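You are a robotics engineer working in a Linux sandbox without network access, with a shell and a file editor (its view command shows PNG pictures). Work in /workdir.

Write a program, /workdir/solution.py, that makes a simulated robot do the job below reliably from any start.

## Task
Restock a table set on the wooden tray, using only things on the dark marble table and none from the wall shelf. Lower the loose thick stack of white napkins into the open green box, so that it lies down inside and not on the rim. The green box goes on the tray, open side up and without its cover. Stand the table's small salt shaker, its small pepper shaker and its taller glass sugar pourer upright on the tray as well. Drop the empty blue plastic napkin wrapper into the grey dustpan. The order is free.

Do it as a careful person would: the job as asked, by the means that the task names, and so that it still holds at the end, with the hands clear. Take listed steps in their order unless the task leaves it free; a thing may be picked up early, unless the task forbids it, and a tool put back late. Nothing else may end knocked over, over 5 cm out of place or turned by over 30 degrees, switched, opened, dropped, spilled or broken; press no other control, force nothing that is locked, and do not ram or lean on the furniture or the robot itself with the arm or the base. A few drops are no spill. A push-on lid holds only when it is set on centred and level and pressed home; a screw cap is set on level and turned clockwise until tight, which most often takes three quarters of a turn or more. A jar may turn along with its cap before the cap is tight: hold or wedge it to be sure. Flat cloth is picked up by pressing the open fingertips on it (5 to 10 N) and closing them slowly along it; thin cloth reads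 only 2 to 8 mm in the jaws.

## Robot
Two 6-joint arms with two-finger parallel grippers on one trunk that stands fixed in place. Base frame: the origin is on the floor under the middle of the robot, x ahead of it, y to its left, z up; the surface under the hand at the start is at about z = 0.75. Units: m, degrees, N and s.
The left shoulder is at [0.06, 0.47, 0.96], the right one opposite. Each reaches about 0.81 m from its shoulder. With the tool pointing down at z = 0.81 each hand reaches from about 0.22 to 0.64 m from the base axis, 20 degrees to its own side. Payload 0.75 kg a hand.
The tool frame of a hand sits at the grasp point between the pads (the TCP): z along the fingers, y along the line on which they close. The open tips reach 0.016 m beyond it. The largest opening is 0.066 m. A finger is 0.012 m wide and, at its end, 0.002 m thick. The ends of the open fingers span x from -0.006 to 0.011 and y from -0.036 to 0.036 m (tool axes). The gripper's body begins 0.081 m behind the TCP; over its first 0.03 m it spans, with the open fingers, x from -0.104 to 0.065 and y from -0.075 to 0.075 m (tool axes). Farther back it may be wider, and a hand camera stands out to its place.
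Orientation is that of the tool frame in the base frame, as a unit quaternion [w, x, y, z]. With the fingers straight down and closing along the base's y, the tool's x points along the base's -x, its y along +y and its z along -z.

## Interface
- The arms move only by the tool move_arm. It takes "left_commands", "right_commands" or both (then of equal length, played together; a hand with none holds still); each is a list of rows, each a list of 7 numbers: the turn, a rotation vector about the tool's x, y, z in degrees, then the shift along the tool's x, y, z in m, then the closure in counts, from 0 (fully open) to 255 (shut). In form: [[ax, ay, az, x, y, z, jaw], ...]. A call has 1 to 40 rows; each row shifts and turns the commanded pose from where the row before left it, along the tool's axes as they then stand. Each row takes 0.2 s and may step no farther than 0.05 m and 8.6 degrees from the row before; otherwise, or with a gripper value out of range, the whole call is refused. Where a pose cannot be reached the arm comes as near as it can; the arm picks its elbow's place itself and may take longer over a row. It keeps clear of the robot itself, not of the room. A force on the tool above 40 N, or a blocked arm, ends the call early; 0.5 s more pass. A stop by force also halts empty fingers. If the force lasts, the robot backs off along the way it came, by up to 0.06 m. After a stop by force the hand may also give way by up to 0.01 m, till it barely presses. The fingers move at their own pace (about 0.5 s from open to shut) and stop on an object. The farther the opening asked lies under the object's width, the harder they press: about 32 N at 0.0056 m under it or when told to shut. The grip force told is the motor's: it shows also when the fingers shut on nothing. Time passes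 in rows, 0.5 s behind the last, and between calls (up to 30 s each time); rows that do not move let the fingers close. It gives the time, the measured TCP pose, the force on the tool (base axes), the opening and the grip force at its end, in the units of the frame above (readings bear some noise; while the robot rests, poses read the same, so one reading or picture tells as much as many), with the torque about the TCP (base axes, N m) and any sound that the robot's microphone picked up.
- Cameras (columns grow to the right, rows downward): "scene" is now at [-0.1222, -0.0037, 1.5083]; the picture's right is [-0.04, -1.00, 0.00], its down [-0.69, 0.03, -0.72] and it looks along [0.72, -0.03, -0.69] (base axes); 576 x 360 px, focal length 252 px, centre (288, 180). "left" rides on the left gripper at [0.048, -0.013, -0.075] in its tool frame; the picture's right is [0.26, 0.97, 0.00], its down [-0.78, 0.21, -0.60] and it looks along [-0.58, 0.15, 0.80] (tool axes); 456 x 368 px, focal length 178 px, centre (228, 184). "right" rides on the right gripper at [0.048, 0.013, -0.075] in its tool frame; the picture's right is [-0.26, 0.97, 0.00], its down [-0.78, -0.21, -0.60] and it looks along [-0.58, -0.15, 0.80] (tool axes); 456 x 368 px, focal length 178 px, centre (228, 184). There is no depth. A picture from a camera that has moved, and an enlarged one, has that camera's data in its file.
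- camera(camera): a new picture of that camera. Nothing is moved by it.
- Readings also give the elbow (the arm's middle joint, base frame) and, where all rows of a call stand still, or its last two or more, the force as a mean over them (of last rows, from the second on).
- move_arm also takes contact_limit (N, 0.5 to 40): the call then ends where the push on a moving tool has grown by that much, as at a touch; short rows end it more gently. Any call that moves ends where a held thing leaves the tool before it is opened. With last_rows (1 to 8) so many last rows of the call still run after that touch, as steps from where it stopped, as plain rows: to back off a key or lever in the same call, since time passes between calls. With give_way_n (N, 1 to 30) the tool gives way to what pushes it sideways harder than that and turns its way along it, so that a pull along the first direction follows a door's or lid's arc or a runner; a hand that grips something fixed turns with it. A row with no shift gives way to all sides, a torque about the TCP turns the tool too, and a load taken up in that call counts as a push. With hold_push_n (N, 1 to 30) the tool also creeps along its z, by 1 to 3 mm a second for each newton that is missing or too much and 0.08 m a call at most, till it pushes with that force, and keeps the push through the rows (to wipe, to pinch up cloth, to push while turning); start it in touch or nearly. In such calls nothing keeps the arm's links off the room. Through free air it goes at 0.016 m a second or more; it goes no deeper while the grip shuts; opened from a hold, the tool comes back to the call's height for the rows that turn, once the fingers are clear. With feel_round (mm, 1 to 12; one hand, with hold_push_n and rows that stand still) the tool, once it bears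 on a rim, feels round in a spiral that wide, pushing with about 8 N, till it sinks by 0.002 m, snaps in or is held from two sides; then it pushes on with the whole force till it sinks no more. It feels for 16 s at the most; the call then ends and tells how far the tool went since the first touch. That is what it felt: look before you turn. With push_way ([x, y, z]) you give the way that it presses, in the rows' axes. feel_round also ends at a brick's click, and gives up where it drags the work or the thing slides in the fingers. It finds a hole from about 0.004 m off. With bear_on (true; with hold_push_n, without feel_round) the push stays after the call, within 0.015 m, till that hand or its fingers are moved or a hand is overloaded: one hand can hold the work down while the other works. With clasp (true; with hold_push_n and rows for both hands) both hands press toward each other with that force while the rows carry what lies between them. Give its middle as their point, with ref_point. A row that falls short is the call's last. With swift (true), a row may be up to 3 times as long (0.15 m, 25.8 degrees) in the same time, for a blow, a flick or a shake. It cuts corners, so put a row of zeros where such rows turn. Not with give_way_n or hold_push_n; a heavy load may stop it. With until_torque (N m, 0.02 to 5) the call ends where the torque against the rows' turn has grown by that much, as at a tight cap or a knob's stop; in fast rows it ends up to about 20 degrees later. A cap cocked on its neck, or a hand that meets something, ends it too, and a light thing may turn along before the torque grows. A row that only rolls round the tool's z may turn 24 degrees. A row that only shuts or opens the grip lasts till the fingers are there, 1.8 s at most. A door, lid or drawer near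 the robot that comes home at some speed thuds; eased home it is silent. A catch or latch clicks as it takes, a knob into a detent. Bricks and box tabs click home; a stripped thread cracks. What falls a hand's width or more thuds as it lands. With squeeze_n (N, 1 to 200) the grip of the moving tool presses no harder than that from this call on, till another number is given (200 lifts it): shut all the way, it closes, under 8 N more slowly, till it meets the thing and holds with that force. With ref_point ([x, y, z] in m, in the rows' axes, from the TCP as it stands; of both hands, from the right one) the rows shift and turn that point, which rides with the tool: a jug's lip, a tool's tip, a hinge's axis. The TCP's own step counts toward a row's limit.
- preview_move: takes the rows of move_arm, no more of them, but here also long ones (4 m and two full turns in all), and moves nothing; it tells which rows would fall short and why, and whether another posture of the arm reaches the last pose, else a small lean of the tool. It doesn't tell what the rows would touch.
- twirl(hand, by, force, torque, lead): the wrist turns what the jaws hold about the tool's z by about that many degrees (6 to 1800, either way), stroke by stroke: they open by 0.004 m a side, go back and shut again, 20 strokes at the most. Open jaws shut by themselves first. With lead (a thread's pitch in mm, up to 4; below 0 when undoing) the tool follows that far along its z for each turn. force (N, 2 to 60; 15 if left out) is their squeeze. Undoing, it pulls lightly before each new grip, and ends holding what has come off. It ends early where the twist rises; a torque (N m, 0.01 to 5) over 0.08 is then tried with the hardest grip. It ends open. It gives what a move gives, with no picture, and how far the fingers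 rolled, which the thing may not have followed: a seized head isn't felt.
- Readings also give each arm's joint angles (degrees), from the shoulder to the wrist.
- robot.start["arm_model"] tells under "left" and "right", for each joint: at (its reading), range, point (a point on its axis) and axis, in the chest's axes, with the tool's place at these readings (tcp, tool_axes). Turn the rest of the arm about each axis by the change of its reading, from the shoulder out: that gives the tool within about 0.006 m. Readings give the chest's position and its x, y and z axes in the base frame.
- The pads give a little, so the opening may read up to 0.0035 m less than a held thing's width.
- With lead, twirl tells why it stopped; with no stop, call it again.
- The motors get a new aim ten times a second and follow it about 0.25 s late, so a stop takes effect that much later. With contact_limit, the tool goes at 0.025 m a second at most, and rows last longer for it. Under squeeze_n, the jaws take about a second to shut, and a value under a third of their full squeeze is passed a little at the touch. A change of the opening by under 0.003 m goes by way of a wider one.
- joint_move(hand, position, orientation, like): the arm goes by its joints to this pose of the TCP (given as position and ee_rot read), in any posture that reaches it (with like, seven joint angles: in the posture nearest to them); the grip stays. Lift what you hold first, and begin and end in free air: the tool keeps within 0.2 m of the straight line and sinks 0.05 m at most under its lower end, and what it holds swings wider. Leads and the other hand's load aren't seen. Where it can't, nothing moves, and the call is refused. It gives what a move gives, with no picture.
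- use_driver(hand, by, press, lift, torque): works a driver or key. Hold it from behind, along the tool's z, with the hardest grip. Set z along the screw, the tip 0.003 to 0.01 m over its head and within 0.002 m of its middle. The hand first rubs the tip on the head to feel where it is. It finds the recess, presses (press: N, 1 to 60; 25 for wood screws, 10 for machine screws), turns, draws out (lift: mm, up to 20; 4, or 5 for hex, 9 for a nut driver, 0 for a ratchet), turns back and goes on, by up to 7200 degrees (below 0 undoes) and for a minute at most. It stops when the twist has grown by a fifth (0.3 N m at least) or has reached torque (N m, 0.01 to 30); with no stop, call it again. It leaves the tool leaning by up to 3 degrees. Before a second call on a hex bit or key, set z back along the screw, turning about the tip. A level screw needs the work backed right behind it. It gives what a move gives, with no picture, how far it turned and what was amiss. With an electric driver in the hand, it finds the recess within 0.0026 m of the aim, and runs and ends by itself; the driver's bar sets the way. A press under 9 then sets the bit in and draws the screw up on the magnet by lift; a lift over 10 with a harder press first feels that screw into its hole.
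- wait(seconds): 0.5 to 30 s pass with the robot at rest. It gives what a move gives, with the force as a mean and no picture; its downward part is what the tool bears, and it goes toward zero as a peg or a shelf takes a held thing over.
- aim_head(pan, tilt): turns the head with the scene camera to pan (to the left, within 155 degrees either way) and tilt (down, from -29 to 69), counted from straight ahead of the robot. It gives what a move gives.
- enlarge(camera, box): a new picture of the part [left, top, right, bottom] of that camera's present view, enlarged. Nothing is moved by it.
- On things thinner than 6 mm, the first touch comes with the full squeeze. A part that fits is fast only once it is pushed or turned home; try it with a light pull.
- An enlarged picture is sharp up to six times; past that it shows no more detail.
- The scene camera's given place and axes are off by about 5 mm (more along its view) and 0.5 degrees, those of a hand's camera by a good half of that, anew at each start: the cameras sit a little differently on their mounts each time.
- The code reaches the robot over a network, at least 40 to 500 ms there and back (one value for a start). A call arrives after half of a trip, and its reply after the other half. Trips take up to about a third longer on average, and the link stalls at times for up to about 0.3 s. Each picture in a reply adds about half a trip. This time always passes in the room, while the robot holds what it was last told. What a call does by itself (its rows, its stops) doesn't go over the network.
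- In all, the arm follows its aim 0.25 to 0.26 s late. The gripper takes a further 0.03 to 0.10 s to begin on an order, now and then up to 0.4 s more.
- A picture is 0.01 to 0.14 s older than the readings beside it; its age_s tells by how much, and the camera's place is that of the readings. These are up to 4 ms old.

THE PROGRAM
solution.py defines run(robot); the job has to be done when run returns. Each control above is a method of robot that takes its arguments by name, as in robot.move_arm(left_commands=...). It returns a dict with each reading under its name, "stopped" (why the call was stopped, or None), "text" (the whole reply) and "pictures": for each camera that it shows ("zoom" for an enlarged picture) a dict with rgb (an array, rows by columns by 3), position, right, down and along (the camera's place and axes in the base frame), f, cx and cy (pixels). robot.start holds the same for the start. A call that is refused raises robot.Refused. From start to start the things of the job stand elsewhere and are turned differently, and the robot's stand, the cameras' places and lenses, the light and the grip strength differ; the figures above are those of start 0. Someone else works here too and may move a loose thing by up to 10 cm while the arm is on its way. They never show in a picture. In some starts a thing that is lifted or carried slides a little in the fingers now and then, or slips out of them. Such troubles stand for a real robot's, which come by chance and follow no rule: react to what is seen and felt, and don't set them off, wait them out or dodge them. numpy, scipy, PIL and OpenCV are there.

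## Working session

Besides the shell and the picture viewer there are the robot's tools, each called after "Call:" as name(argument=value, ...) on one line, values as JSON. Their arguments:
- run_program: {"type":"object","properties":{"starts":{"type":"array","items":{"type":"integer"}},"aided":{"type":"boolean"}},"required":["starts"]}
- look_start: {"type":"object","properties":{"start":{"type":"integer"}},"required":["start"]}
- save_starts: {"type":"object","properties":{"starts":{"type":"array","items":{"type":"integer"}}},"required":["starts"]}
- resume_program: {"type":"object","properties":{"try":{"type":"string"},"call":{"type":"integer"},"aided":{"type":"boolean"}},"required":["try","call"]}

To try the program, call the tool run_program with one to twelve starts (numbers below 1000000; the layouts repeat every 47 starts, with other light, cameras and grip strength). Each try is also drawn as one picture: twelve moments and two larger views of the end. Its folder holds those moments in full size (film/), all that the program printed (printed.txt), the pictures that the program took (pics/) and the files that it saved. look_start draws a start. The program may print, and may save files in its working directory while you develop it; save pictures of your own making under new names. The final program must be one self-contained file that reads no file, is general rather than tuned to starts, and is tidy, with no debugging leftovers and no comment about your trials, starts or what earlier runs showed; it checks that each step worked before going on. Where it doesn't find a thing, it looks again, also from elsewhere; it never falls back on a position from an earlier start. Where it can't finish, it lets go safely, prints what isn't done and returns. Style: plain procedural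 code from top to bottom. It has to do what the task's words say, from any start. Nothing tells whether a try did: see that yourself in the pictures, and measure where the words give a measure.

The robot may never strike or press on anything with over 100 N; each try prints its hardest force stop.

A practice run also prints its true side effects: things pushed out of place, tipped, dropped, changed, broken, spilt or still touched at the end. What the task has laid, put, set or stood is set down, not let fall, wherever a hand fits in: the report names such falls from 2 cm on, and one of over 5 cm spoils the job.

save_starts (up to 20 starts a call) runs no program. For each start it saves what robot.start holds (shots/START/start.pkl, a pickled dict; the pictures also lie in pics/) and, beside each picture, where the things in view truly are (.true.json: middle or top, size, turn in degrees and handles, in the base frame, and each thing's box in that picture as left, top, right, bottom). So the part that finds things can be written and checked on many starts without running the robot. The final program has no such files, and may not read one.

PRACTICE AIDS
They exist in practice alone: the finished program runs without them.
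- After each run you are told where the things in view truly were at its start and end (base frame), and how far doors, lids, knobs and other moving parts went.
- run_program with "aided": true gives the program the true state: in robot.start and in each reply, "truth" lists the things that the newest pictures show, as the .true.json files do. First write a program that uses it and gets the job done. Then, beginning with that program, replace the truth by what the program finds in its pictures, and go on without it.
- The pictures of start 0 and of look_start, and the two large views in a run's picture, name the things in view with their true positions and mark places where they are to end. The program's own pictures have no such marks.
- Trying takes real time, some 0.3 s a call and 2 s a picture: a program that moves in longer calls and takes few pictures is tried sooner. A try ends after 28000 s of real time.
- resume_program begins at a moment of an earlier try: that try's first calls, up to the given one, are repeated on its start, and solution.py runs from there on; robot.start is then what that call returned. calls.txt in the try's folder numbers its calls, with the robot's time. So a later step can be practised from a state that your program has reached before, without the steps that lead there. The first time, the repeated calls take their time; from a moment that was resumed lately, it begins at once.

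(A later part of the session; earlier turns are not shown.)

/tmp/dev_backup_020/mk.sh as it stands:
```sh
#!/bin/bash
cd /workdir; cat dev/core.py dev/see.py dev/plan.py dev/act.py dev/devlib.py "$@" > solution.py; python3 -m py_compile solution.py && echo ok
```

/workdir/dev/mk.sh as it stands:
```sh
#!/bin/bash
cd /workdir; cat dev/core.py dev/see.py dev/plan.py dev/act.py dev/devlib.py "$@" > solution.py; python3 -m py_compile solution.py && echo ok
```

```bash
cd /workdir; cat dev/plan.py
```

```text
# ------------------------------------------------------------------ planning
TRAY_FLOOR = TABLE + 0.009
# What each thing takes up: middle (x, y), half length, half width, rounding and height, in its own axes.
SOLIDS = {
    "deck": [(0, 0, 0.18, 0.7, 0, 0.085)],
    "stack": [(0, 0, 0.052, 0.052, 0, 0.034)],
    "standing stack": [(0, 0, 0.017, 0.052, 0, 0.103)],
    "box": [(0, 0, 0.058, 0.058, 0, 0.06)],
    "cream box": [(0, 0, 0.06, 0.06, 0, 0.07), (0, 0, 0.02, 0.02, 0.025, 0.14)],
    "tray": [(0.122, 0, 0.008, 0.18, 0, 0.042), (-0.122, 0, 0.008, 0.18, 0, 0.042),
             (0, 0.172, 0.13, 0.008, 0, 0.062), (0, -0.172, 0.13, 0.008, 0, 0.062)],
    "dustpan": [(0, 0, 0.085, 0.123, 0, 0.05), (-0.145, 0, 0.066, 0.014, 0, 0.064)],
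    "wrapper": [(0, 0, 0.08, 0.09, 0, 0.042)],
    "pourer": [(0, 0, 0, 0, 0.034, 0.135)],
    "salt": [(0, 0, 0, 0, 0.021, 0.088)],
    "pepper": [(0, 0, 0, 0, 0.021, 0.088)],
}
# Sections of a finger along the tool's z: its two edges in x, and its thickness.
FINGER_SHAPE = ((0.016, -0.002, 0.010, 0.002), (-0.005, -0.009, 0.013, 0.011), (-0.025, -0.015, 0.016, 0.02),
                (-0.05, -0.02, 0.028, 0.028), (-0.07, -0.02, 0.028, 0.03))
GRIPPER_BODY = np.r_[np.mgrid[-0.104:0.065:8j, -0.075:0.075:7j, -0.081:-0.111:2j].reshape(3, -1).T,
                     np.mgrid[-0.04:0.04:2j, -0.04:0.04:2j, -0.14:-0.22:3j].reshape(3, -1).T]
JOINT_LIMITS = np.radians([[-170, -100, 34, -160, 15, -160], [170, 67, 160, 160, 121, 160]])
NOTHING = np.zeros((0, 3))


def finger_points(opening, side):
    return np.array([[x, side * (opening / 2 + y), z] for z, front, back, thick in FINGER_SHAPE
                     for x in (front, back) for y in (0, thick)])


def hand_points(opening):
    """Points all over the fingers, the gripper's body and the wrist, in the tool frame."""
    return np.r_[finger_points(opening, 1), finger_points(opening, -1), GRIPPER_BODY]


def footprint(name, p, yaw):
    """Points round the foot of a thing."""
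    _, _, length, width, rounding, _ = SOLIDS[name][0]
    angles = np.arange(24) * np.pi / 12
    ways = np.c_[np.cos(angles), np.sin(angles), np.zeros(24)]
    return p + (ways / np.abs(ways).max(1, keepdims=True) * [length, width, 0] + ways * rounding) @ rot_z(yaw).T


def distances(points, skip=()):
    """How far each of some points lies from the known things."""
    least = np.full(len(points), np.inf)
    for name, thing in things.items():
        if name not in skip:
            local = (points - thing["p"]) @ rot_z(thing["yaw"])
            for x, y, length, width, rounding, height in SOLIDS[name]:
                outside = np.abs(local[:, :2] - [x, y]) - [length, width]
                beside = np.hypot(*np.maximum(outside, 0).T) + np.minimum(outside.max(1), 0) - rounding
                least = np.minimum(least, np.maximum(beside, local[:, 2] - height))
    return least


def clearance(points, skip=()):
    return distances(points, skip).min()


def floor_under(points):
    """Some points, let down on to the tray or the table."""
    inside = False
    if "tray" in things:
        local = (points - things["tray"]["p"]) @ rot_z(things["tray"]["yaw"])
        inside = np.all(np.abs(local[..., :2]) < [0.114, 0.164], -1)
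    return points * [1, 1, 0] + np.multiply.outer(np.where(inside, TRAY_FLOOR, TABLE), UP)


def strain(hand, p, R):
    """How awkward a tool pose is for the arm: near 0 when it is easy, and above 10 when it is out of reach."""
    q = inverse(hand, p, R)
    margins = np.minimum(q - JOINT_LIMITS[0], JOINT_LIMITS[1] - q)
    roll = abs(twist(hand, p, R))
    if margins.min() < 0 or roll > np.radians(150):
        return 20 - margins.min()
    return 3 * np.exp(-margins.min() / 0.15) + 3 * np.exp(-margins[2] / 0.25) + 0.3 * roll**2


def cost(hand, p, R, opening, skip=(), lift=0.06):
    """How awkward and how cramped a tool pose is, with some lift from it; above 10 it won't do."""
    awkward = max(strain(hand, p, R), strain(hand, p + UP * lift, R))
    if awkward > 10:
        return awkward + 10
    return awkward + 10 * np.exp(-(clearance(p + hand_points(opening) @ R.T, skip) - 0.003) / 0.008)


def route(hand, p, R, step, lowest):
    """Tool poses up, across and down to a pose, at the least height that keeps the hand and its load clear."""
    start = at, axes = tool_pose(hand)
    points = np.r_[hand_points(arms[hand]["opening"]), arms[hand]["load"]]
    floor = max(min(at[2], p[2]), lowest)
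    for height in np.arange(floor, floor + 0.2, 0.015):
        above = (np.r_[at[:2], max(at[2], height)], axes), (np.r_[p[:2], max(p[2], height)], R)
        for bow in (0, 0.15, -0.15, 0.3, -0.3):
            across = line(hand, *above, step, bow)
            if (bow == 0 or strain(hand, *across[len(across) // 2]) < 10) \
                    and clearance(np.concatenate([a + points @ b.T for a, b in across])) > 0.018:
                return line(hand, start, above[0], step) + [above[0]] + across + [above[1]] \
                    + line(hand, above[1], (p, R), step)
    return line(hand, start, above[0], step) + line(hand, *above, step) + line(hand, above[1], (p, R), step)


def quarter_turns(yaw):
    return yaw + np.arange(4) * np.pi / 2


def nearest_quarter(yaw, to):
    return to + wrap(yaw - to, np.pi / 2)


def tool_for(pose, held):
    """The tool pose that brings a held thing to a pose."""
    R = pose[1] @ held[1].T
    return pose[0] - R @ held[0], R


def in_tool(hand, pose):
    """A pose as seen from a hand's tool frame."""
    at, axes = tool_pose(hand)
    return axes.T @ (pose[0] - at), axes.T @ pose[1]


def on_tray(x, y):
    """A point of the tray's floor, given in the tray's axes."""
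    tray = things["tray"]
    return np.r_[tray["p"][:2], TRAY_FLOOR] + rot_z(tray["yaw"]) @ [x, y, 0]


def tray_spots(margin, hand, count):
    """The spots on the tray, so far from its walls, that lie nearest to a shoulder, in the tray's axes."""
    spots = np.mgrid[margin - 0.114:0.114 - margin:7j, margin - 0.164:0.164 - margin:13j].reshape(2, -1).T
    return np.array(sorted(spots, key=lambda spot: reach_to(hand, on_tray(*spot)))[:count])


def reach_to(hand, p):
    return np.hypot(p[0] - SHOULDER[0], p[1] + SIDE[hand] * SHOULDER[1])


def wall_grip(p, yaw, side, lean):
    """The tool pose that pinches the left (1) or right (-1) wall of a box whose walls run along `yaw`."""
    R = pointing(yaw, lean)
    tips = p + side * 0.0567 * R[:, 1] + UP * 0.042
    return tips - 0.016 * R[:, 2] - 0.004 * R[:, 0] + heading(yaw) * 0.008 * np.tan(lean), R


def plan_box(skip=()):
    """The cost, the hand, its grip (side, lean, heading), and the box's spot and turn on the tray."""
    box, skip = things["box"], ("box", "stack", *skip)
    places = []
    for spot in tray_spots(0.072, "left", 24):
        for turn in np.arange(24) * np.pi / 12:
            p, yaw = on_tray(*spot), things["tray"]["yaw"] + turn
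            room = clearance(footprint("box", p, yaw), skip)
            if room > 0.003:
                places.append((10 * np.exp(-(room - 0.003) / 0.007) + 10 * reach_to("left", p), spot, turn, p, yaw))
    options = []
    for hand in SIDE:
        for lean in np.radians([20, 30, 40, 50]):
            for side in (1, -1):
                pick, pick_yaw = min((cost(hand, *wall_grip(box["p"], yaw, side, lean), 0.03, skip), yaw)
                                     for yaw in quarter_turns(box["yaw"]))
                options += [(pick + cramped + cost(hand, *wall_grip(p, yaw, side, lean), 0.02, skip) + lean,
                             hand, side, lean, pick_yaw, spot, turn)
                            for cramped, spot, turn, p, yaw in places if abs(wrap(yaw - bearing(hand, p))) < 1.2]
    return min(options, key=lambda option: option[0], default=None)


def is_on_tray(name):
    return name in things and things[name]["p"][2] > TABLE + 0.005


def jar_spot(name):
    """A spot on the tray for a jar that leaves room, nearer to the right arm, for those to come, and for the box."""
    waiting = [other for other in JARS if other != name and not is_on_tray(other)]
    spots = tray_spots(0.05, "right", 55)
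    points = np.array([on_tray(*spot) for spot in spots])
    reach = np.array([reach_to("right", p) for p in points])
    single = np.exp((reach - 0.66) / 0.04) + np.exp(-(distances(points, (name, "tray")) - 0.055) / 0.012)
    plan = plan_box(skip=("wrapper", name, *waiting)) if "box" in things and not is_on_tray("box") else None
    if plan:
        single += np.exp(-(np.linalg.norm(spots - plan[5], axis=1) - 0.125) / 0.012)
    close = np.exp(-(np.linalg.norm(spots[:, None] - spots, axis=2) - 0.078) / 0.012)
    sets = np.array(list(combinations(range(len(spots)), len(waiting) + 1)))
    total = single[sets].sum(1)
    for a, b in combinations(range(len(waiting) + 1), 2):
        total += 2.5 * close[sets[:, a], sets[:, b]]
    return spots[sets[total.argmin(), -1]]


JAR_GRIP = {"pourer": 0.121, "salt": 0.07, "pepper": 0.07}


def jar_grip(name, foot, yaw, lean):
    R = pointing(yaw, lean)
    return foot + UP * JAR_GRIP[name] - 0.003 * R[:, 0], R


def plan_jar(hand, name, target):
    """The cost, the hand's lean, and its headings for picking a jar up and for setting it down."""
    def pose_cost(foot, yaw, lean, opening):
        p, R = jar_grip(name, foot, yaw, lean)
        return max(cost(hand, p, R, opening, (name,)), cost(hand, p - 0.07 * R[:, 2], R, opening, (name,), 0))

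    def best_heading(foot, lean, opening):
        return min((pose_cost(foot, yaw, lean, opening), yaw)
                   for yaw in bearing(hand, foot) + np.radians(np.arange(-90, 91, 15)))

    options = []
    for lean in np.radians([0, 10, 20, 30, 40, 50]):
        pick, pick_yaw = best_heading(things[name]["p"], lean, FULL_OPENING)
        place, place_yaw = best_heading(target, lean, 2 * JARS[name][0] + 0.02)
        options.append((pick + place + 2 * lean, lean, pick_yaw, place_yaw))
    return min(options)


PINCH_LEAN, PINCH_TOUCH, PINCH_OPEN, STACK_TILT = np.radians(55), 0.036, 0.06, np.radians(30)


def edge_grip(p, yaw, roll, opening):
    """The tool pose with one fingertip low on the stack's side and the other over its top; `yaw` heads for its middle."""
    R = pointing(yaw, PINCH_LEAN) @ rot_z(roll)
    across = heading(yaw) * np.cos(PINCH_LEAN) + UP * np.sin(PINCH_LEAN)
    return p - heading(yaw) * 0.0485 + UP * 0.003 + across * (opening / 2 + 0.002) - R @ [0.004, 0, 0.016], R


def stack_in_box(yaw, gap, height):
    """The stack's pose, dipping toward `yaw`, with its low end so far from the box's wall and so high over the table."""
    R = rot_z(yaw) @ rot_y(STACK_TILT)
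    ahead = 0.0555 - gap - 0.0515 * np.cos(STACK_TILT) - 0.034 * np.sin(STACK_TILT)
    return things["box"]["p"] + heading(yaw) * ahead + UP * (height + 0.0515 * np.sin(STACK_TILT)), R


def plan_stack():
    """The cost, the hand's roll, and its headings for pinching the stack and for lowering it into the box."""
    def best_heading(yaw, pose, opening, skip):
        """Of four headings; a hand that comes from the side leaves the head camera a free view."""
        return min((cost("left", *pose(a), opening, skip, 0.075) + wrap(a + np.pi / 2) ** 2, a) for a in quarter_turns(yaw))

    stack, options = things["stack"], []
    for roll in (np.pi / 2, -np.pi / 2):
        p, R = edge_grip(np.zeros(3), 0, roll, PINCH_TOUCH)
        held = (-R.T @ p, R.T)
        pick, pick_yaw = best_heading(stack["yaw"], lambda a: edge_grip(stack["p"] - heading(a) * 0.015, a, roll, PINCH_OPEN),
                                      PINCH_OPEN, ("stack",))
        place, place_yaw = best_heading(things["box"]["yaw"], lambda a: tool_for(stack_in_box(a, 0, 0.003), held),
                                        0.04, ("stack", "box"))
        options.append((pick + place, roll, pick_yaw, place_yaw))
    return min(options)


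def way_out(hand):
    """The shortest level shift that takes the pinched stack out from under and beside other things."""
    stack, (p, R) = things["stack"], tool_pose(hand)
    edge, fingers = footprint("stack", stack["p"], stack["yaw"]), p + hand_points(arms[hand]["opening"]) @ R.T
    for length in np.arange(0, 0.12, 0.01):
        room, way = max((min(clearance(edge + length * heading(a), ("stack",)),
                             clearance(fingers + length * heading(a), ("stack",))), a) for a in np.arange(16) * np.pi / 8)
        if room > 0.012:
            return length * heading(way)
    return np.zeros(3)
```

```bash
cd /workdir; cat dev/act.py; cat dev/devlib.py; cat dev/sum.py dev/ends.py dev/off.py
```

```text
# ------------------------------------------------------------ looking around
def travel(hand, p, R, step=0.04, lowest=0.0, opening=None):
    """Go over the things on the table to a tool pose. Returns why it stopped, if it did."""
    return follow(hand, route(hand, np.asarray(p, float), R, step, lowest), opening)


def park(hand):
    home = np.array([0.22, 0.49 * SIDE[hand], 1.06])
    if np.linalg.norm(tool_pose(hand)[0] - home) > 0.03:
        travel(hand, home, pointing(0), lowest=0.95, opening=FULL_OPENING)


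def take_over(hand):
    """Get the other arm out of this one's way."""
    park("left" if hand == "right" else "right")


def hide(view, points):
    """Mark the part of a picture that a convex thing covers as hidden."""
    hull = cv2.convexHull(np.clip(project(view, points), -9999, 9999).astype(np.int32))
    return dict(view, hidden=cv2.fillConvexPoly(view["hidden"].astype(np.uint8), hull, 1) > 0)


def head_view(point, radius=0.2, loads=True):
    """An enlarged head-camera picture around a point, with the arms and what they hold marked as hidden."""
    view = close_view(point, radius)
    link = cuboid(0.07, 0.07, -0.035, 0.035)
    for hand, arm in arms.items():
        (p, R), joints = tool_pose(hand), forward(hand, arm["q"])[3]
        parts = [finger_points(arm["opening"], 1), finger_points(arm["opening"], -1), GRIPPER_BODY]
        if loads and len(arm["load"]):
            parts.append(arm["load"] + 0.12 * (arm["load"] - arm["load"].mean(0)))
        for part in parts:
            view = hide(view, p + part @ R.T)
        for k in (1, 2):
            view = hide(view, np.r_[joints[k] + link, joints[k + 1] + link])
    return view


def find(name, view):
    """Look for a thing in a picture and note where it is. Says whether it was found."""
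    found = find_jar(view, name) if name in JARS else find_wrapper(view) if name == "wrapper" else find_block(view, name)
    devfound(name, found, view)  # DEV
    if found:
        things[name] = found
    return bool(found)


def glance(name):
    """Look for a thing about where it was last seen, from the head and from a hand that is near it."""
    p = things[name]["p"]
    near = [hand_view(hand) for hand in SIDE if np.linalg.norm(tool_pose(hand)[0] - p) < 0.25]
    if name in JARS:
        return any(find(name, view) for view in near) or find(name, head_view(p + UP * 0.06))
    return find(name, head_view(p + UP * 0.03)) or any(find(name, view) for view in near)


def unmoved(name, slack=0.012):
    """Whether a thing is still to be seen where it was."""
    before = things[name]
    return glance(name) and np.linalg.norm(things[name]["p"] - before["p"]) < slack


def search(name):
    """Look for a thing where it was, then all over the table from the head, then from both hands."""
    if name in things and glance(name):
        return True
    for hand in SIDE:
        park(hand)
    things.pop(name, None)
    if find(name, from_head(table_view())):
        return True
    for hand, side in SIDE.items():
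        for x, y in ((0.22, 0.35), (0.4, 0.35), (0.4, 0.1), (0.22, 0.1)):
            travel(hand, [x, y * side, 1.0], pointing(0))
            if find(name, hand_view(hand)):
                return True
        park(hand)
    return False


def survey():
    """Map the table and find the things on it with the head camera."""
    note(state["robot"].aim_head(pan=0, tilt=50))
    for hand in SIDE:
        park(hand)
    view = table_view()
    state["table colour"] = marble_pattern(view)[2]
    tray = find_block(from_head(view), "tray")
    if tray:
        state["head error"] = fit_block(from_head(view), "tray", tray["p"], tray["yaw"], (0.1, 0.1, 0.02, 0, 0, 1), 0.015)["lift"]
        log("head error", state["head error"], tray["score"])  # DEV
    view = from_head(view)
    state["marble"], bare, _ = marble_pattern(view, view["hidden"])
    state["bare"] = bare > 0
    things["deck"] = {"p": UP * TABLE, "yaw": 0}
    for name in ("tray", "dustpan", "stack", "box", "cream box", "wrapper", *JARS):
        find(name, view)
    devsave("survey", view)  # DEV


def calibrate(hand):
    """Find out how an arm's readings differ from the truth."""
    side = SIDE[hand]
    views = []
    for x, y, yaw, lean in ((0.33, 0.10, -60, 0), (0.33, 0.27, 20, -15), (0.42, 0.40, -10, 10)):
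        move(hand, [x, y * side, 0.98], pointing(np.radians(yaw * side), np.radians(lean)), step=0.04)
        views.append(picture(hand))
    find_mount(hand, views + [state["robot"].start["pictures"][hand]])
    for view in views[::-1]:
        locate(hand, view)


# ------------------------------------------------------- holding, letting go
def grip(hand, least, most, rows=4):
    """Shut the jaws. Says whether something of about the right width is in them."""
    set_jaws(hand, 0, rows, squeeze_n=200)
    return least < arms[hand]["opening"] < most


def holding(hand):
    return arms[hand]["opening"] > 0.0006


def let_go(hand, opening, back=0.09):
    """Open the jaws and draw the hand back and up."""
    set_jaws(hand, opening, 4)
    p, R = tool_pose(hand)
    away = UP - R[:, 2]
    move(hand, p + back * away / np.linalg.norm(away), R, step=0.015)


def hold_as(hand, name, held):
    """Note that a thing is in a hand, in that pose."""
    things.pop(name, None)
    ring = footprint(name, np.zeros(3), 0)
    arms[hand]["load"] = held[0] + np.r_[ring, ring + UP * SOLIDS[name][0][5]] @ held[1].T


def leave(hand, name, held):
    """Note that a held thing now stands under the hand."""
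    at, axes = tool_pose(hand)
    things[name] = {"p": floor_under(at + axes @ held[0]), "yaw": yaw_of(axes @ held[1])}
    arms[hand]["load"] = NOTHING


def carry(hand, goal, holder):
    """Take a held thing to the tool pose `goal()` over its holder, following that if it is moved. Says if it got there."""
    lowest = tool_pose(hand)[0][2] + 0.03
    for _ in range(4):
        stopped = travel(hand, *goal(), 0.025, lowest)
        if not holding(hand):
            return False
        before = things[holder]["p"]
        if not stopped and (not glance(holder) or np.linalg.norm(things[holder]["p"] - before) < 0.012):
            return holding(hand)
    return False


def set_down(hand, p, R):
    """Lower the tool to a pose and a little beyond it, till what it holds bears on something. Says if it got down."""
    for allowed in (0.002, 0.012, 0.012):
        move(hand, p - UP * 0.003, R, step=0.005)
        if tool_pose(hand)[0][2] - p[2] < (0.012 if arms[hand]["force"][2] > 15 else allowed):
            return True
    return False


def put_back(hand, p, R):
    """Set down what the hand still holds where it was picked up."""
    if holding(hand):
        travel(hand, p + UP * 0.03, R, 0.025, tool_pose(hand)[0][2] + 0.01)
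        set_down(hand, p, R)


def put_on_tray(hand, name, held, spot, turn, opening):
    """Carry a gripped thing to a spot on the tray, turned so far from the tray's own heading, and set it down."""
    def over(height):
        return tool_for((on_tray(*spot) + UP * height, rot_z(things["tray"]["yaw"] + turn)), held)

    start = tool_pose(hand)
    hold_as(hand, name, held)
    arrived = carry(hand, lambda: over(0.062), "tray")
    if arrived:
        move(hand, *over(0.045), step=0.012, within=0.002)
    if not (arrived and holding(hand) and set_down(hand, *over(0))):
        put_back(hand, *start)
    leave(hand, name, held)
    let_go(hand, opening)


# --------------------------------------------------------------- the wrapper
def wrapper_in_pan():
    pan = things["dustpan"]
    x, y, _ = (things["wrapper"]["p"] - pan["p"]) @ rot_z(pan["yaw"])
    log("wrapper in pan", round(x * 1000), round(y * 1000))  # DEV
    return -0.04 < x < 0.055 and abs(y) < 0.05


def drop_wrapper(attempt):
    """Pinch the wrapper up from the table and let it fall into the dustpan."""
    hand, wrapper = "left", things["wrapper"]
    take_over(hand)
    offset, turn = (([-0.024, 0.022, 0], -5), ([-0.055, 0.005, 0], 80))[attempt % 2]
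    offset = rot_z(wrapper["yaw"]) @ offset + UP * 0.018
    p, R = wrapper["p"] + offset, pointing(wrap(wrapper["yaw"] + np.radians(turn) + 0.7, np.pi) - 0.7)
    if travel(hand, p + UP * 0.1, R, opening=FULL_OPENING) or not unmoved("wrapper", 0.025):
        return
    if move(hand, p + UP * 0.05, R, within=0.003) or not unmoved("wrapper", 0.025):
        return
    move(hand, p, R, step=0.008)
    if grip(hand, 0.0003, 0.03, 10) and not move(hand, p + UP * 0.1, R, step=0.015):
        glance("dustpan")
        pan = things["dustpan"]
        p = pan["p"] + 0.004 * heading(pan["yaw"]) + offset
        tilts = [from_vector(np.cross(heading(bearing(hand, p)), UP) * lean) @ R for lean in np.radians(np.arange(0, 41, 4))]
        R = next((tilted for tilted in tilts if strain(hand, p + UP * 0.1, tilted) < 4), tilts[-1])
        if not move(hand, p + UP * 0.1, R, step=0.02):
            move(hand, p + UP * 0.045, R, step=0.012)
    things["wrapper"]["p"] = floor_under(tool_pose(hand)[0] - offset)
    let_go(hand, FULL_OPENING, 0.12)
    park(hand)


# ------------------------------------------------------ shakers and the pourer
def stand_jar(name):
    """Take a shaker or the pourer by its cap and stand it on the tray."""
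    hand, spot = "right", jar_spot(name)
    take_over(hand)
    effort, lean, yaw, end_yaw = plan_jar(hand, name, on_tray(*spot))
    log("plan", name, round(effort, 1), np.degrees([lean, yaw, end_yaw]))  # DEV
    p, R = jar_grip(name, things[name]["p"], yaw, lean)
    if effort > 25 or travel(hand, p - 0.1 * R[:, 2], R, opening=FULL_OPENING) or not unmoved(name):
        return
    p, R = jar_grip(name, things[name]["p"], yaw, lean)
    if move(hand, p - 0.045 * R[:, 2], R, step=0.015, within=0.003) or not unmoved(name):
        return
    p, R = jar_grip(name, things[name]["p"], yaw, lean)
    move(hand, p - 0.038 * R[:, 2], R, within=0.002)
    width = 2 * JARS[name][0]
    if move(hand, p, R, step=0.008, within=0.003) or not grip(hand, width - 0.008, width + 0.01):
        return let_go(hand, FULL_OPENING)
    foot, axes = in_tool(hand, (things[name]["p"], rot_z(yaw)))
    put_on_tray(hand, name, (foot * [1, 0, 1], axes), spot, end_yaw - things["tray"]["yaw"], min(width + 0.02, FULL_OPENING))


# ----------------------------------------------------------------- the stack
def stack_lies_in_box():
    view = head_view(things["box"]["p"] + UP * 0.04, 0.11)
    state["overhang"] = overhang(view)
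    log("overhang", state["overhang"]); devsave("in box", view); devstack("check")  # DEV
    if state["overhang"] is None:
        return False
    things.pop("stack", None)
    return state["overhang"] < 0


def pinch_stack(hand, roll, yaw):
    """Pinch the stack's edge between its side and its top. Returns its pose in the hand, or None."""
    def pinch(opening, back=0.0):
        along = nearest_quarter(things["stack"]["yaw"], yaw)
        return edge_grip(things["stack"]["p"] - heading(along) * back, along, roll, opening)

    p, R = pinch(PINCH_OPEN, 0.018)
    if travel(hand, p + UP * 0.05, R, opening=PINCH_OPEN) or not unmoved("stack"):
        return None
    p, R = pinch(PINCH_OPEN, 0.018)
    if move(hand, p + UP * 0.015, R, step=0.015, within=0.002) or not unmoved("stack"):
        return None
    if not (move(hand, *pinch(PINCH_OPEN, 0.018), step=0.005) or move(hand, *pinch(PINCH_OPEN), step=0.005)):
        move(hand, *pinch(PINCH_TOUCH), step=0.002, opening=PINCH_TOUCH)
        if grip(hand, 0.012, 0.03):
            return in_tool(hand, (things["stack"]["p"], rot_z(nearest_quarter(things["stack"]["yaw"], yaw))))
    return let_go(hand, PINCH_OPEN)


def measure_stack(hand, held):
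    """The held stack's pose in the hand as both cameras see it. The box is looked at, too."""
    views = [hand_view(hand)]
    at, axes = tool_pose(hand)
    R = axes @ held[1]
    middle = at + axes @ held[0] + 0.017 * R[:, 2]
    views.append(head_view(middle - UP * 0.03, 0.13, loads=False))
    shape = BLOCKS["stack"][0] - UP * 0.017
    middle, R, score = fit_outline([(view, tint(view, "stack")) for view in views], shape, middle, R,
                                   np.array([0.008] * 3 + [0.15] * 3), 0.015)
    find("box", hide(views[1], middle + 1.08 * shape @ R.T))
    devair(hand, held, views, middle, R, score)  # DEV
    return in_tool(hand, (middle - 0.017 * R[:, 2], R)) if score > 0.5 else held


def lower_stack():
    """Pinch the stack by an edge and lower it into the box, far end first."""
    def dipped(gap, height):
        return tool_for(stack_in_box(nearest_quarter(things["box"]["yaw"], state["dip"]), gap, height), held)

    hand = "left"
    take_over(hand)
    effort, roll, yaw, state["dip"] = plan_stack()
    log("plan stack", round(effort, 1), np.degrees([roll, yaw, state["dip"]]))  # DEV
    held = pinch_stack(hand, roll, yaw) if effort < 25 else None
    if held is None:
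        return
    devstack("gripped")  # DEV
    shift(hand, way_out(hand) + UP * 0.004, step=0.008)
    start = tool_pose(hand)
    hold_as(hand, "stack", held)
    ready = False
    if carry(hand, lambda: dipped(0.07, 0.085), "box"):
        held = measure_stack(hand, held)
        for _ in range(3):
            p, R = dipped(0.008, 0.074)
            move(hand, p, R, step=0.015, within=0.003)
            held = measure_stack(hand, held)
            ready = holding(hand) and np.linalg.norm(dipped(0.008, 0.074)[0] - p) < 0.006
            if ready or not holding(hand):
                break
    if not ready:
        put_back(hand, *start)
        leave(hand, "stack", held)
        return let_go(hand, PINCH_OPEN)
    move(hand, *dipped(0.008, 0.068), step=0.005, within=0.0015)
    devstack("over")  # DEV
    for gap, height in ((0.006, 0.023), (-0.002, 0.02), (-0.002, 0.002)):
        if move(hand, *dipped(gap, height), step=0.004):
            break
        devstack(f"{gap} {height}")  # DEV
    leave(hand, "stack", held)
    p, R = tool_pose(hand)
    p = p + R[:, 1] * np.sign(R[2, 1]) * 0.004
    move(hand, p, R, step=0.001, opening=PINCH_TOUCH)
    devstack("opened")  # DEV
    move(hand, p - 0.09 * R[:, 2], R, step=0.01)


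def press_stack():
    """Press the high end of the stack down into the box with the fingertips."""
    hand, box = "left", things["box"]
    take_over(hand)
    yaw = nearest_quarter(box["yaw"], state.get("dip", -np.pi / 2))
    R = pointing(yaw, np.radians(10))
    p = box["p"] - heading(yaw) * 0.034 + UP * 0.052
    if travel(hand, p + UP * 0.06, R, opening=0.03) or not unmoved("box"):
        return
    move(hand, p + UP * 0.05, R, within=0.002)
    move(hand, p + heading(yaw) * 0.004, R, step=0.005)
    devstack("pressed")  # DEV
    move(hand, p + UP * 0.1 - heading(yaw) * 0.03, R, step=0.015)


# ------------------------------------------------------------------- the box
def box_on_tray():
    tray = things["tray"]
    edge = (footprint("box", things["box"]["p"], things["box"]["yaw"]) - tray["p"]) @ rot_z(tray["yaw"])
    return np.all(np.abs(edge[:, :2]) < [0.12, 0.17])


def move_box():
    """Take the box by one wall and set it on the tray."""
    plan = plan_box()
    if plan is None or plan[0] > 30:
        return
    _, hand, side, lean, yaw, spot, turn = plan
    log("plan box", round(plan[0], 1), hand, side, np.degrees([lean, yaw, turn + things["tray"]["yaw"]]), spot)  # DEV
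    take_over(hand)
    p, R = wall_grip(things["box"]["p"], yaw, side, lean)
    if travel(hand, p + UP * 0.06, R, opening=0.03) or not unmoved("box"):
        return
    if move(hand, p + UP * 0.027, R, step=0.015, within=0.002) or not unmoved("box"):
        return
    yaw = nearest_quarter(things["box"]["yaw"], yaw)
    if move(hand, *wall_grip(things["box"]["p"], yaw, side, lean), step=0.008, within=0.002) or not grip(hand, 0.0006, 0.008):
        return let_go(hand, 0.025)
    put_on_tray(hand, "box", in_tool(hand, (things["box"]["p"], rot_z(yaw))), spot, turn, 0.025)
    park(hand)


# ------------------------------------------------------------------- the job
# For each thing: what has to be found for it, and the step in words.
STEPS = {
    "wrapper": (("dustpan", "wrapper"), "drop the wrapper into the dustpan"),
    "pourer": (("tray", "pourer"), "stand the sugar pourer on the tray"),
    "salt": (("tray", "salt"), "stand the salt shaker on the tray"),
    "pepper": (("tray", "pepper"), "stand the pepper shaker on the tray"),
    "stack": (("box",), "lay the napkins into the green box"),
    "box": (("tray", "box"), "set the green box on the tray"),
}


def is_done(name):
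    if name in JARS:
        return is_on_tray(name)
    return {"wrapper": wrapper_in_pan, "stack": stack_lies_in_box, "box": box_on_tray}[name]()


def work_on(name, attempt):
    log("=====", name, attempt)  # DEV
    if name == "wrapper":
        drop_wrapper(attempt)
    elif name in JARS:
        stand_jar(name)
    elif name == "box":
        move_box()
    elif state["overhang"] is not None:
        press_stack()
    elif search("stack"):
        lower_stack()


def finish(name, attempts):
    """Look, and work on a thing till it is seen to be where it belongs. Says whether it is."""
    for attempt in range(attempts + 1):
        if not all(search(needed) for needed in STEPS[name][0]):
            return False
        if is_done(name):
            return True
        if attempt < attempts:
            work_on(name, attempt)
    return False


def run(robot):
    begin(robot)
    survey()
    for hand in ("right", "left"):
        take_over(hand)
        calibrate(hand)
    for name in DEV.get("jobs", STEPS):
        finish(name, 4)
    log("FINAL")  # DEV
    for hand in SIDE:
        park(hand)
    missing = [name for name in DEV.get("jobs", STEPS) if not finish(name, 2)]
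    for hand in SIDE:
        park(hand)
    print("Not done: " + "; ".join(STEPS[name][1] for name in missing) if missing else "All done.")
    devend()  # DEV
import pickle
np.set_printoptions(precision=4,suppress=True,linewidth=250)
LOG=open('log.txt','w'); DEV={'n':-1,'truth':{},'t':0}
def log(*a):
    print(*[np.round(x,1) if isinstance(x,np.ndarray) and x.size and np.abs(x).max()>1.5 else x for x in a],file=LOG); LOG.flush()
def devnote(r):
    DEV['n']+=1; DEV['t']=r.get('time',DEV['t'])
    if 'left_position' in r: DEV['r']=r
    for t in r.get('truth',[]): DEV['truth'][t['name']+('_top' if 'top' in t else '')]=t
    return r
def devmove(h,p,R,stopped):
    at,ax=tool_pose(h); a=arms[h]
    e='jaws' if p is None else f"err={np.round(1000*(at-p),1)} rot={np.degrees(np.linalg.norm(to_vector(ax@R.T))):.1f}"
    snd=[l for l in DEV['r']['text'].split('\n') if 'sound' in l or 'heard' in l]
    log(f"[{DEV['n']}] t={DEV['t']} {h[0]} p={at} {e} F={np.round(a['force'],0)} open={a['opening']} grip={a['grip']}",('STOP '+stopped[:110]) if stopped else '',*snd)
def T(name): return DEV['truth'][name]
def tlog(name): DEV['truth'] and log('   ',{k:v for k,v in T(name).items() if k not in('box','size')})
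rad=np.radians
NAME={'stack':'napkin stack','box':'spare napkin box','tray':'tray_top','dustpan':'dustpan_top','wrapper':'napkin wrapper','pourer':'sugar pourer','salt':'salt shaker','pepper':'pepper shaker'}
def devsave(tag,view):
    import copy
    keep=lambda v:{k:x for k,x in v.items() if k not in TINTS and k not in('colours','light')}
    with open('views.pkl','ab') as f:
        pickle.dump(dict(tag=tag,n=DEV['n'],views=[keep(v) for v in (view if isinstance(view,list) else [view])],truth=dict(DEV['truth']),things=copy.deepcopy(things),colour=state['table colour'],tool={h:tool_pose(h) for h in arms},opening={h:arms[h]['opening'] for h in arms}),f)
def tpos(name):
    t=DEV['truth'].get(NAME.get(name))
    return None if t is None else np.array(t.get('centre',t.get('top')))
def devfound(name,f,view):
    t=DEV['truth'].get(NAME.get(name)); e=''
    if f and t:
        d=(f['p']-tpos(name))*[1,1,0]
        if name=='box' and 'off' not in DEV: DEV['off']=d
        e=f"vs truth {(d[:2]*1000).round(0)}"
        if 'yaw' in t and name in BLOCKS: e+=f" {np.degrees(wrap(f['yaw']-rad(t['yaw']+90*(name=='tray')),BLOCKS[name][1])):.1f}"
    log(f"[{DEV['n']}] found",name,'hand' if 'table' in view else 'head',f and f"{f['p'].round(3)} {np.degrees(f['yaw']):.0f} s={f['score']:.2f}",e)
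    if view['rgb'].shape[1]<1000: devsave('spot '+name,view)
def devshot(tag,p):
    devsave(tag,close_view(p+UP*.03,.16))
def devstack(tag):
    if not DEV['truth']: return
    devsave('stack '+tag,close_view(things['box']['p']+UP*.05,.12) if tag!='gripped' else close_view(things['stack']['p'],.12)); s=T('napkin stack'); b=T('spare napkin box')
    log('>>',tag,'stack-box',((np.array(s['centre'])-b['centre'])*1000).round(),'top',s['top_z'],'box',b['centre'],b['yaw'],b['tilt'],'open',arms['left']['opening'],arms['left']['force'].round())
def devair(hand,held,views,middle,R,score):
    at,axes=tool_pose(hand); e=''
    if DEV['truth']:
        t=T('napkin stack'); e=f"c err {((middle-t['centre']-DEV['off'])*1000).round(1)}"
    log('>> air',f'{score:.2f}','open',arms[hand]['opening'],'turn',np.degrees(to_vector((axes@held[1]).T@R)).round(1),'shift',((axes@held[1]).T@(middle-.017*R[:,2]-at-axes@held[0])*1000).round(1),e)
    devsave('air',views)
def devend():
    devsave('end',close_view(np.array([.5,.1,.76]),.33))
import sys,glob,re
for d in sorted(glob.glob(f'/workdir/runs/{sys.argv[1]}_*'),key=lambda d:int(d.split('start')[1])):
    L=open(d+'/log.txt').read().split('\n'); o=[]
    for l in L:
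        if l.startswith('====='):
            if not l.endswith(' 0'): o.append('RETRY'+l[5:])
        elif 'STOP' in l: o.append(l.split(' ')[0]+' '+l[l.index('STOP'):][:100])
        elif l.endswith('None ') and 'found' in l: o.append(l.strip())
        elif l.startswith('overhang') and 'None' not in l: o.append('oh %.1f'%(1000*float(l.split()[1])))
        elif 'no match' in l: o.append('nomatch')
        elif 'sound' in l or 'heard' in l: o.append(l.split(' ')[0]+l[l.index('grip'):][9:120])
        elif l.startswith('wrapper in pan') and abs(int(l.split()[-1]))<150: o.append('wr '+l[15:])
    print(d.split('/')[-1],'|',' ; '.join(o))
exec(open('/workdir/dev/off.py').read())
import glob
ims=[]
for d in sorted(glob.glob(f'runs/{sys.argv[1]}*/views.pkl'),key=lambda d:int(d.split('start')[1][:-10])):
    r=load(d[:-10])[-1]; v=use(r); im=draw(v); c=project(v,(r['things']['tray']['p']+r['things']['dustpan']['p'])/2+[0,-.02,.03]).astype(int)
    im=im[max(c[1]-65,0):c[1]+65,max(c[0]-180,0):c[0]+180].copy(); cv2.putText(im,d.split('/')[1],(2,12),0,.4,(0,255,255),1); ims.append(im)
sheet(ims,3,480,173)
import sys; sys.path.insert(0,'/workdir/dev')
from vload import *
for f in ('core','see','plan'): exec(open(f'/workdir/dev/{f}.py').read())
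np.set_printoptions(precision=3,suppress=True,linewidth=200)
def log(*a): pass
NAME={'stack':'napkin stack','box':'spare napkin box','tray':'tray_top','dustpan':'dustpan_top','wrapper':'napkin wrapper','pourer':'sugar pourer','salt':'salt shaker','pepper':'pepper shaker'}
def use(r):
    state['table colour']=r['colour']; things.clear(); things.update(r['things']); return r['views'][0]
def draw(v,shape=None,p=None,R=None,t=None):
    im=v['rgb'][...,::-1].copy() if t is None else cv2.cvtColor((tint(v,t).clip(0,1)*255).astype(np.uint8),cv2.COLOR_GRAY2BGR)
    if 'hidden' in v: im[v['hidden']]=im[v['hidden']]//2+np.uint8([40,0,0])
    if shape is not None:
        pts,_=outline(v,shape,p,R)
        for u in project(v,p+pts@R.T): cv2.circle(im,tuple(np.clip(u,-9,9999).astype(int)),1,(0,0,255),-1)
    return im
def sheet(ims,n=2,w=576,h=360):
    ims=[cv2.resize(i,(w,h),interpolation=cv2.INTER_AREA) for i in ims]
    while len(ims)%n: ims.append(ims[0]*0)
    cv2.imwrite('/workdir/dev/g.png',np.vstack([np.hstack(ims[i:i+n]) for i in range(0,len(ims),n)]))
```

```bash
cd /workdir; bash dev/mk.sh
```

```text
ok
```

Call:
run_program(starts=[10,11,12,13,14,15], aided=true)

```text
start 10: the program ran to its end; ended at 373 s after 258 calls; force stops 4, the hardest at 40 N; side effects: salt tipped; sugar tipped; picture: runs/021_start10/film.png
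truly, at the start (base frame, m): napkin stack middle [0.42, 0.23, 0.767]; spare napkin box top [0.341, 0.089, 0.753], turned 61.0 degrees; spare napkin box middle [0.341, 0.089, 0.78], turned 61.0 degrees; tray top [0.617, -0.141, 0.759], turned 84.0 degrees; salt shaker middle [0.331, -0.039, 0.794], turned 72.0 degrees; pepper shaker middle [0.285, -0.291, 0.794], turned -109.0 degrees; sugar pourer middle [0.373, -0.299, 0.817], turned 180.0 degrees; napkin wrapper middle [0.583, 0.471, 0.763]; dustpan top [0.65, 0.24, 0.755], turned 0.0 degrees; wooden tray middle [0.617, -0.141, 0.781], turned 84.0 degrees
truly, at the end (base frame, m): napkin stack middle [0.603, -0.106, 0.778]; spare napkin box top [0.603, -0.107, 0.762], turned -4.0 degrees; spare napkin box middle [0.603, -0.107, 0.789], turned -4.0 degrees; tray top [0.627, -0.139, 0.759], turned 86.0 degrees; salt shaker middle [0.7, -0.158, 0.778], turned -19.0 degrees; pepper shaker middle [0.718, -0.246, 0.803], turned -60.0 degrees; sugar pourer middle [0.624, -0.252, 0.79], turned -55.0 degrees; napkin wrapper middle [0.657, 0.225, 0.767]; dustpan top [0.65, 0.24, 0.755], turned 0.0 degrees
Not done: stand the pepper shaker on the tray

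start 11: the program ran to its end; ended at 442 s after 290 calls; force stops 0; side effects: salt tipped; picture: runs/021_start11/film.png
truly, at the start (base frame, m): napkin stack middle [0.42, 0.23, 0.767]; spare napkin box top [0.352, 0.018, 0.753], turned 54.0 degrees; spare napkin box middle [0.352, 0.018, 0.78], turned 54.0 degrees; tray top [0.632, -0.106, 0.759], turned 100.0 degrees; salt shaker middle [0.28, -0.117, 0.794], turned 180.0 degrees; pepper shaker middle [0.367, -0.169, 0.794], turned -127.0 degrees; sugar pourer middle [0.326, -0.279, 0.817], turned 125.0 degrees; napkin wrapper middle [0.583, 0.471, 0.763]; dustpan top [0.65, 0.24, 0.755], turned 0.0 degrees; wooden tray middle [0.632, -0.106, 0.781], turned 100.0 degrees; dustpan middle [0.612, 0.24, 0.782], turned 0.0 degrees
truly, at the end (base frame, m): napkin stack middle [0.559, -0.039, 0.804]; spare napkin box middle [0.563, -0.041, 0.814], turned 20.0 degrees; salt shaker middle [0.522, 0.02, 0.8], turned -136.0 degrees; pepper shaker middle [0.584, -0.191, 0.803], turned 141.0 degrees; sugar pourer middle [0.69, -0.209, 0.826], turned 34.0 degrees; napkin wrapper middle [0.666, 0.234, 0.768]; dustpan top [0.65, 0.24, 0.755], turned 0.0 degrees
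Not done: lay the napkins into the green box; set the green box on the tray

start 12: the program ran to its end; ended at 362 s after 209 calls; force stops 0; side effects: none; picture: runs/021_start12/film.png
truly, at the start (base frame, m): napkin stack middle [0.32, 0.23, 0.767]; spare napkin box top [0.255, 0.103, 0.753], turned 176.0 degrees; spare napkin box middle [0.255, 0.103, 0.78], turned 176.0 degrees; tray top [0.51, -0.09, 0.759], turned -90.0 degrees; salt shaker middle [0.3, -0.094, 0.794], turned 90.0 degrees; pepper shaker middle [0.364, -0.346, 0.794], turned -1.0 degrees; sugar pourer middle [0.263, -0.399, 0.817], turned -157.0 degrees; napkin wrapper middle [0.483, 0.471, 0.763]; dustpan top [0.55, 0.24, 0.755], turned 0.0 degrees; wooden tray middle [0.51, -0.09, 0.781], turned -90.0 degrees; dustpan middle [0.512, 0.24, 0.782], turned 0.0 degrees; standing paper napkin middle [0.549, -0.44, 0.84], its own corners [[0.548, -0.408, 0.79], [0.553, -0.472, 0.79], [0.555, -0.482, 0.888], [0.542, -0.398, 0.888]], 8% lying open
truly, at the end (base frame, m): napkin stack middle [0.487, -0.015, 0.778]; spare napkin box top [0.485, -0.012, 0.762], turned 90.0 degrees; spare napkin box middle [0.485, -0.012, 0.789], turned 90.0 degrees; tray top [0.51, -0.09, 0.759], turned -90.0 degrees; salt shaker middle [0.514, -0.203, 0.803], turned 138.0 degrees; pepper shaker middle [0.448, -0.145, 0.803], turned -75.0 degrees; sugar pourer middle [0.577, -0.146, 0.826], turned 109.0 degrees; napkin wrapper middle [0.559, 0.237, 0.767]; dustpan top [0.55, 0.24, 0.755], turned 0.0 degrees; standing paper napkin middle [0.549, -0.44, 0.84], its own corners [[0.548, -0.408, 0.79], [0.553, -0.472, 0.79], [0.555, -0.482, 0.888], [0.542, -0.398, 0.888]], 8%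 lying open; full napkin box middle [0.55, -0.44, 0.785], turned -82.0 degrees
All done.

start 13: the program ran to its end; ended at 337 s after 189 calls; force stops 0; side effects: none; picture: runs/021_start13/film.png
truly, at the start (base frame, m): napkin stack middle [0.42, 0.23, 0.767]; spare napkin box top [0.338, 0.081, 0.753], turned -35.0 degrees; spare napkin box middle [0.338, 0.081, 0.78], turned -35.0 degrees; tray top [0.582, -0.096, 0.759], turned -88.0 degrees; salt shaker middle [0.287, -0.098, 0.794], turned 155.0 degrees; pepper shaker middle [0.381, -0.242, 0.794], turned 118.0 degrees; sugar pourer middle [0.413, -0.444, 0.817], turned 20.0 degrees; napkin wrapper middle [0.583, 0.471, 0.763]; dustpan top [0.65, 0.24, 0.755], turned 0.0 degrees
truly, at the end (base frame, m): napkin stack middle [0.555, -0.017, 0.778]; spare napkin box top [0.554, -0.018, 0.762], turned -88.0 degrees; spare napkin box middle [0.554, -0.018, 0.789], turned -88.0 degrees; tray top [0.582, -0.096, 0.759], turned -88.0 degrees; salt shaker middle [0.583, -0.15, 0.803], turned 38.0 degrees; pepper shaker middle [0.525, -0.212, 0.803], turned 141.0 degrees; sugar pourer middle [0.65, -0.209, 0.826], turned -5.0 degrees; napkin wrapper middle [0.662, 0.234, 0.766]; dustpan top [0.65, 0.24, 0.755], turned 0.0 degrees
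All done.

start 14: the program ran to its end; ended at 278 s after 193 calls; force stops 0; side effects: none; picture: runs/021_start14/film.png
truly, at the start (base frame, m): napkin stack middle [0.37, 0.23, 0.767]; spare napkin box top [0.275, -0.006, 0.753], turned -72.0 degrees; spare napkin box middle [0.275, -0.006, 0.78], turned -72.0 degrees; tray top [0.6, -0.163, 0.759], turned -91.0 degrees; salt shaker middle [0.377, -0.143, 0.794], turned 141.0 degrees; pepper shaker middle [0.243, -0.297, 0.794], turned 13.0 degrees; sugar pourer middle [0.326, -0.387, 0.817], turned 88.0 degrees; napkin wrapper middle [0.533, 0.471, 0.763]; dustpan top [0.6, 0.24, 0.755], turned 0.0 degrees; dustpan middle [0.562, 0.24, 0.782], turned 0.0 degrees; wooden tray middle [0.6, -0.163, 0.781], turned -91.0 degrees
truly, at the end (base frame, m): napkin stack middle [0.579, -0.091, 0.778]; spare napkin box top [0.579, -0.088, 0.762], turned 179.0 degrees; spare napkin box middle [0.579, -0.088, 0.789], turned 179.0 degrees; tray top [0.6, -0.163, 0.759], turned -91.0 degrees; salt shaker middle [0.645, -0.204, 0.803], turned 15.0 degrees; pepper shaker middle [0.535, -0.272, 0.803], turned 95.0 degrees; sugar pourer middle [0.665, -0.281, 0.826], turned -17.0 degrees; napkin wrapper middle [0.607, 0.237, 0.769]; dustpan top [0.6, 0.24, 0.755], turned 0.0 degrees; standing paper napkin middle [0.599, -0.44, 0.84], its own corners [[0.598, -0.408, 0.79], [0.603, -0.472, 0.79], [0.605, -0.482, 0.888], [0.592, -0.398, 0.888]], 8% lying open
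All done.

start 15: the program ran to its end; ended at 424 s after 276 calls; force stops 1, the hardest at 40 N; side effects: sugar tipped; sugar was dropped, not set down; picture: runs/021_start15/film.png
truly, at the start (base frame, m): napkin stack middle [0.42, 0.23, 0.767]; spare napkin box top [0.311, 0.001, 0.753], turned 83.0 degrees; spare napkin box middle [0.311, 0.001, 0.78], turned 83.0 degrees; tray top [0.61, -0.09, 0.759], turned -90.0 degrees; salt shaker middle [0.363, -0.133, 0.794], turned 110.0 degrees; pepper shaker middle [0.379, -0.323, 0.794], turned 98.0 degrees; sugar pourer middle [0.46, -0.43, 0.817], turned -32.0 degrees; napkin wrapper middle [0.583, 0.471, 0.763]; dustpan top [0.609, 0.244, 0.755], turned -174.0 degrees; wooden tray middle [0.61, -0.09, 0.781], turned -90.0 degrees; dustpan middle [0.647, 0.248, 0.782], turned -174.0 degrees
truly, at the end (base frame, m): napkin stack middle [0.589, -0.046, 0.778]; spare napkin box top [0.588, -0.043, 0.762], turned -1.0 degrees; spare napkin box middle [0.588, -0.043, 0.789], turned -1.0 degrees; tray top [0.61, -0.09, 0.759], turned -90.0 degrees; salt shaker middle [0.679, -0.208, 0.803], turned 54.0 degrees; pepper shaker middle [0.636, -0.164, 0.803], turned -3.0 degrees; sugar pourer middle [0.457, -0.316, 0.781], turned 12.0 degrees; napkin wrapper middle [0.617, 0.239, 0.769]; dustpan top [0.609, 0.244, 0.755], turned -174.0 degrees
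All done.
```

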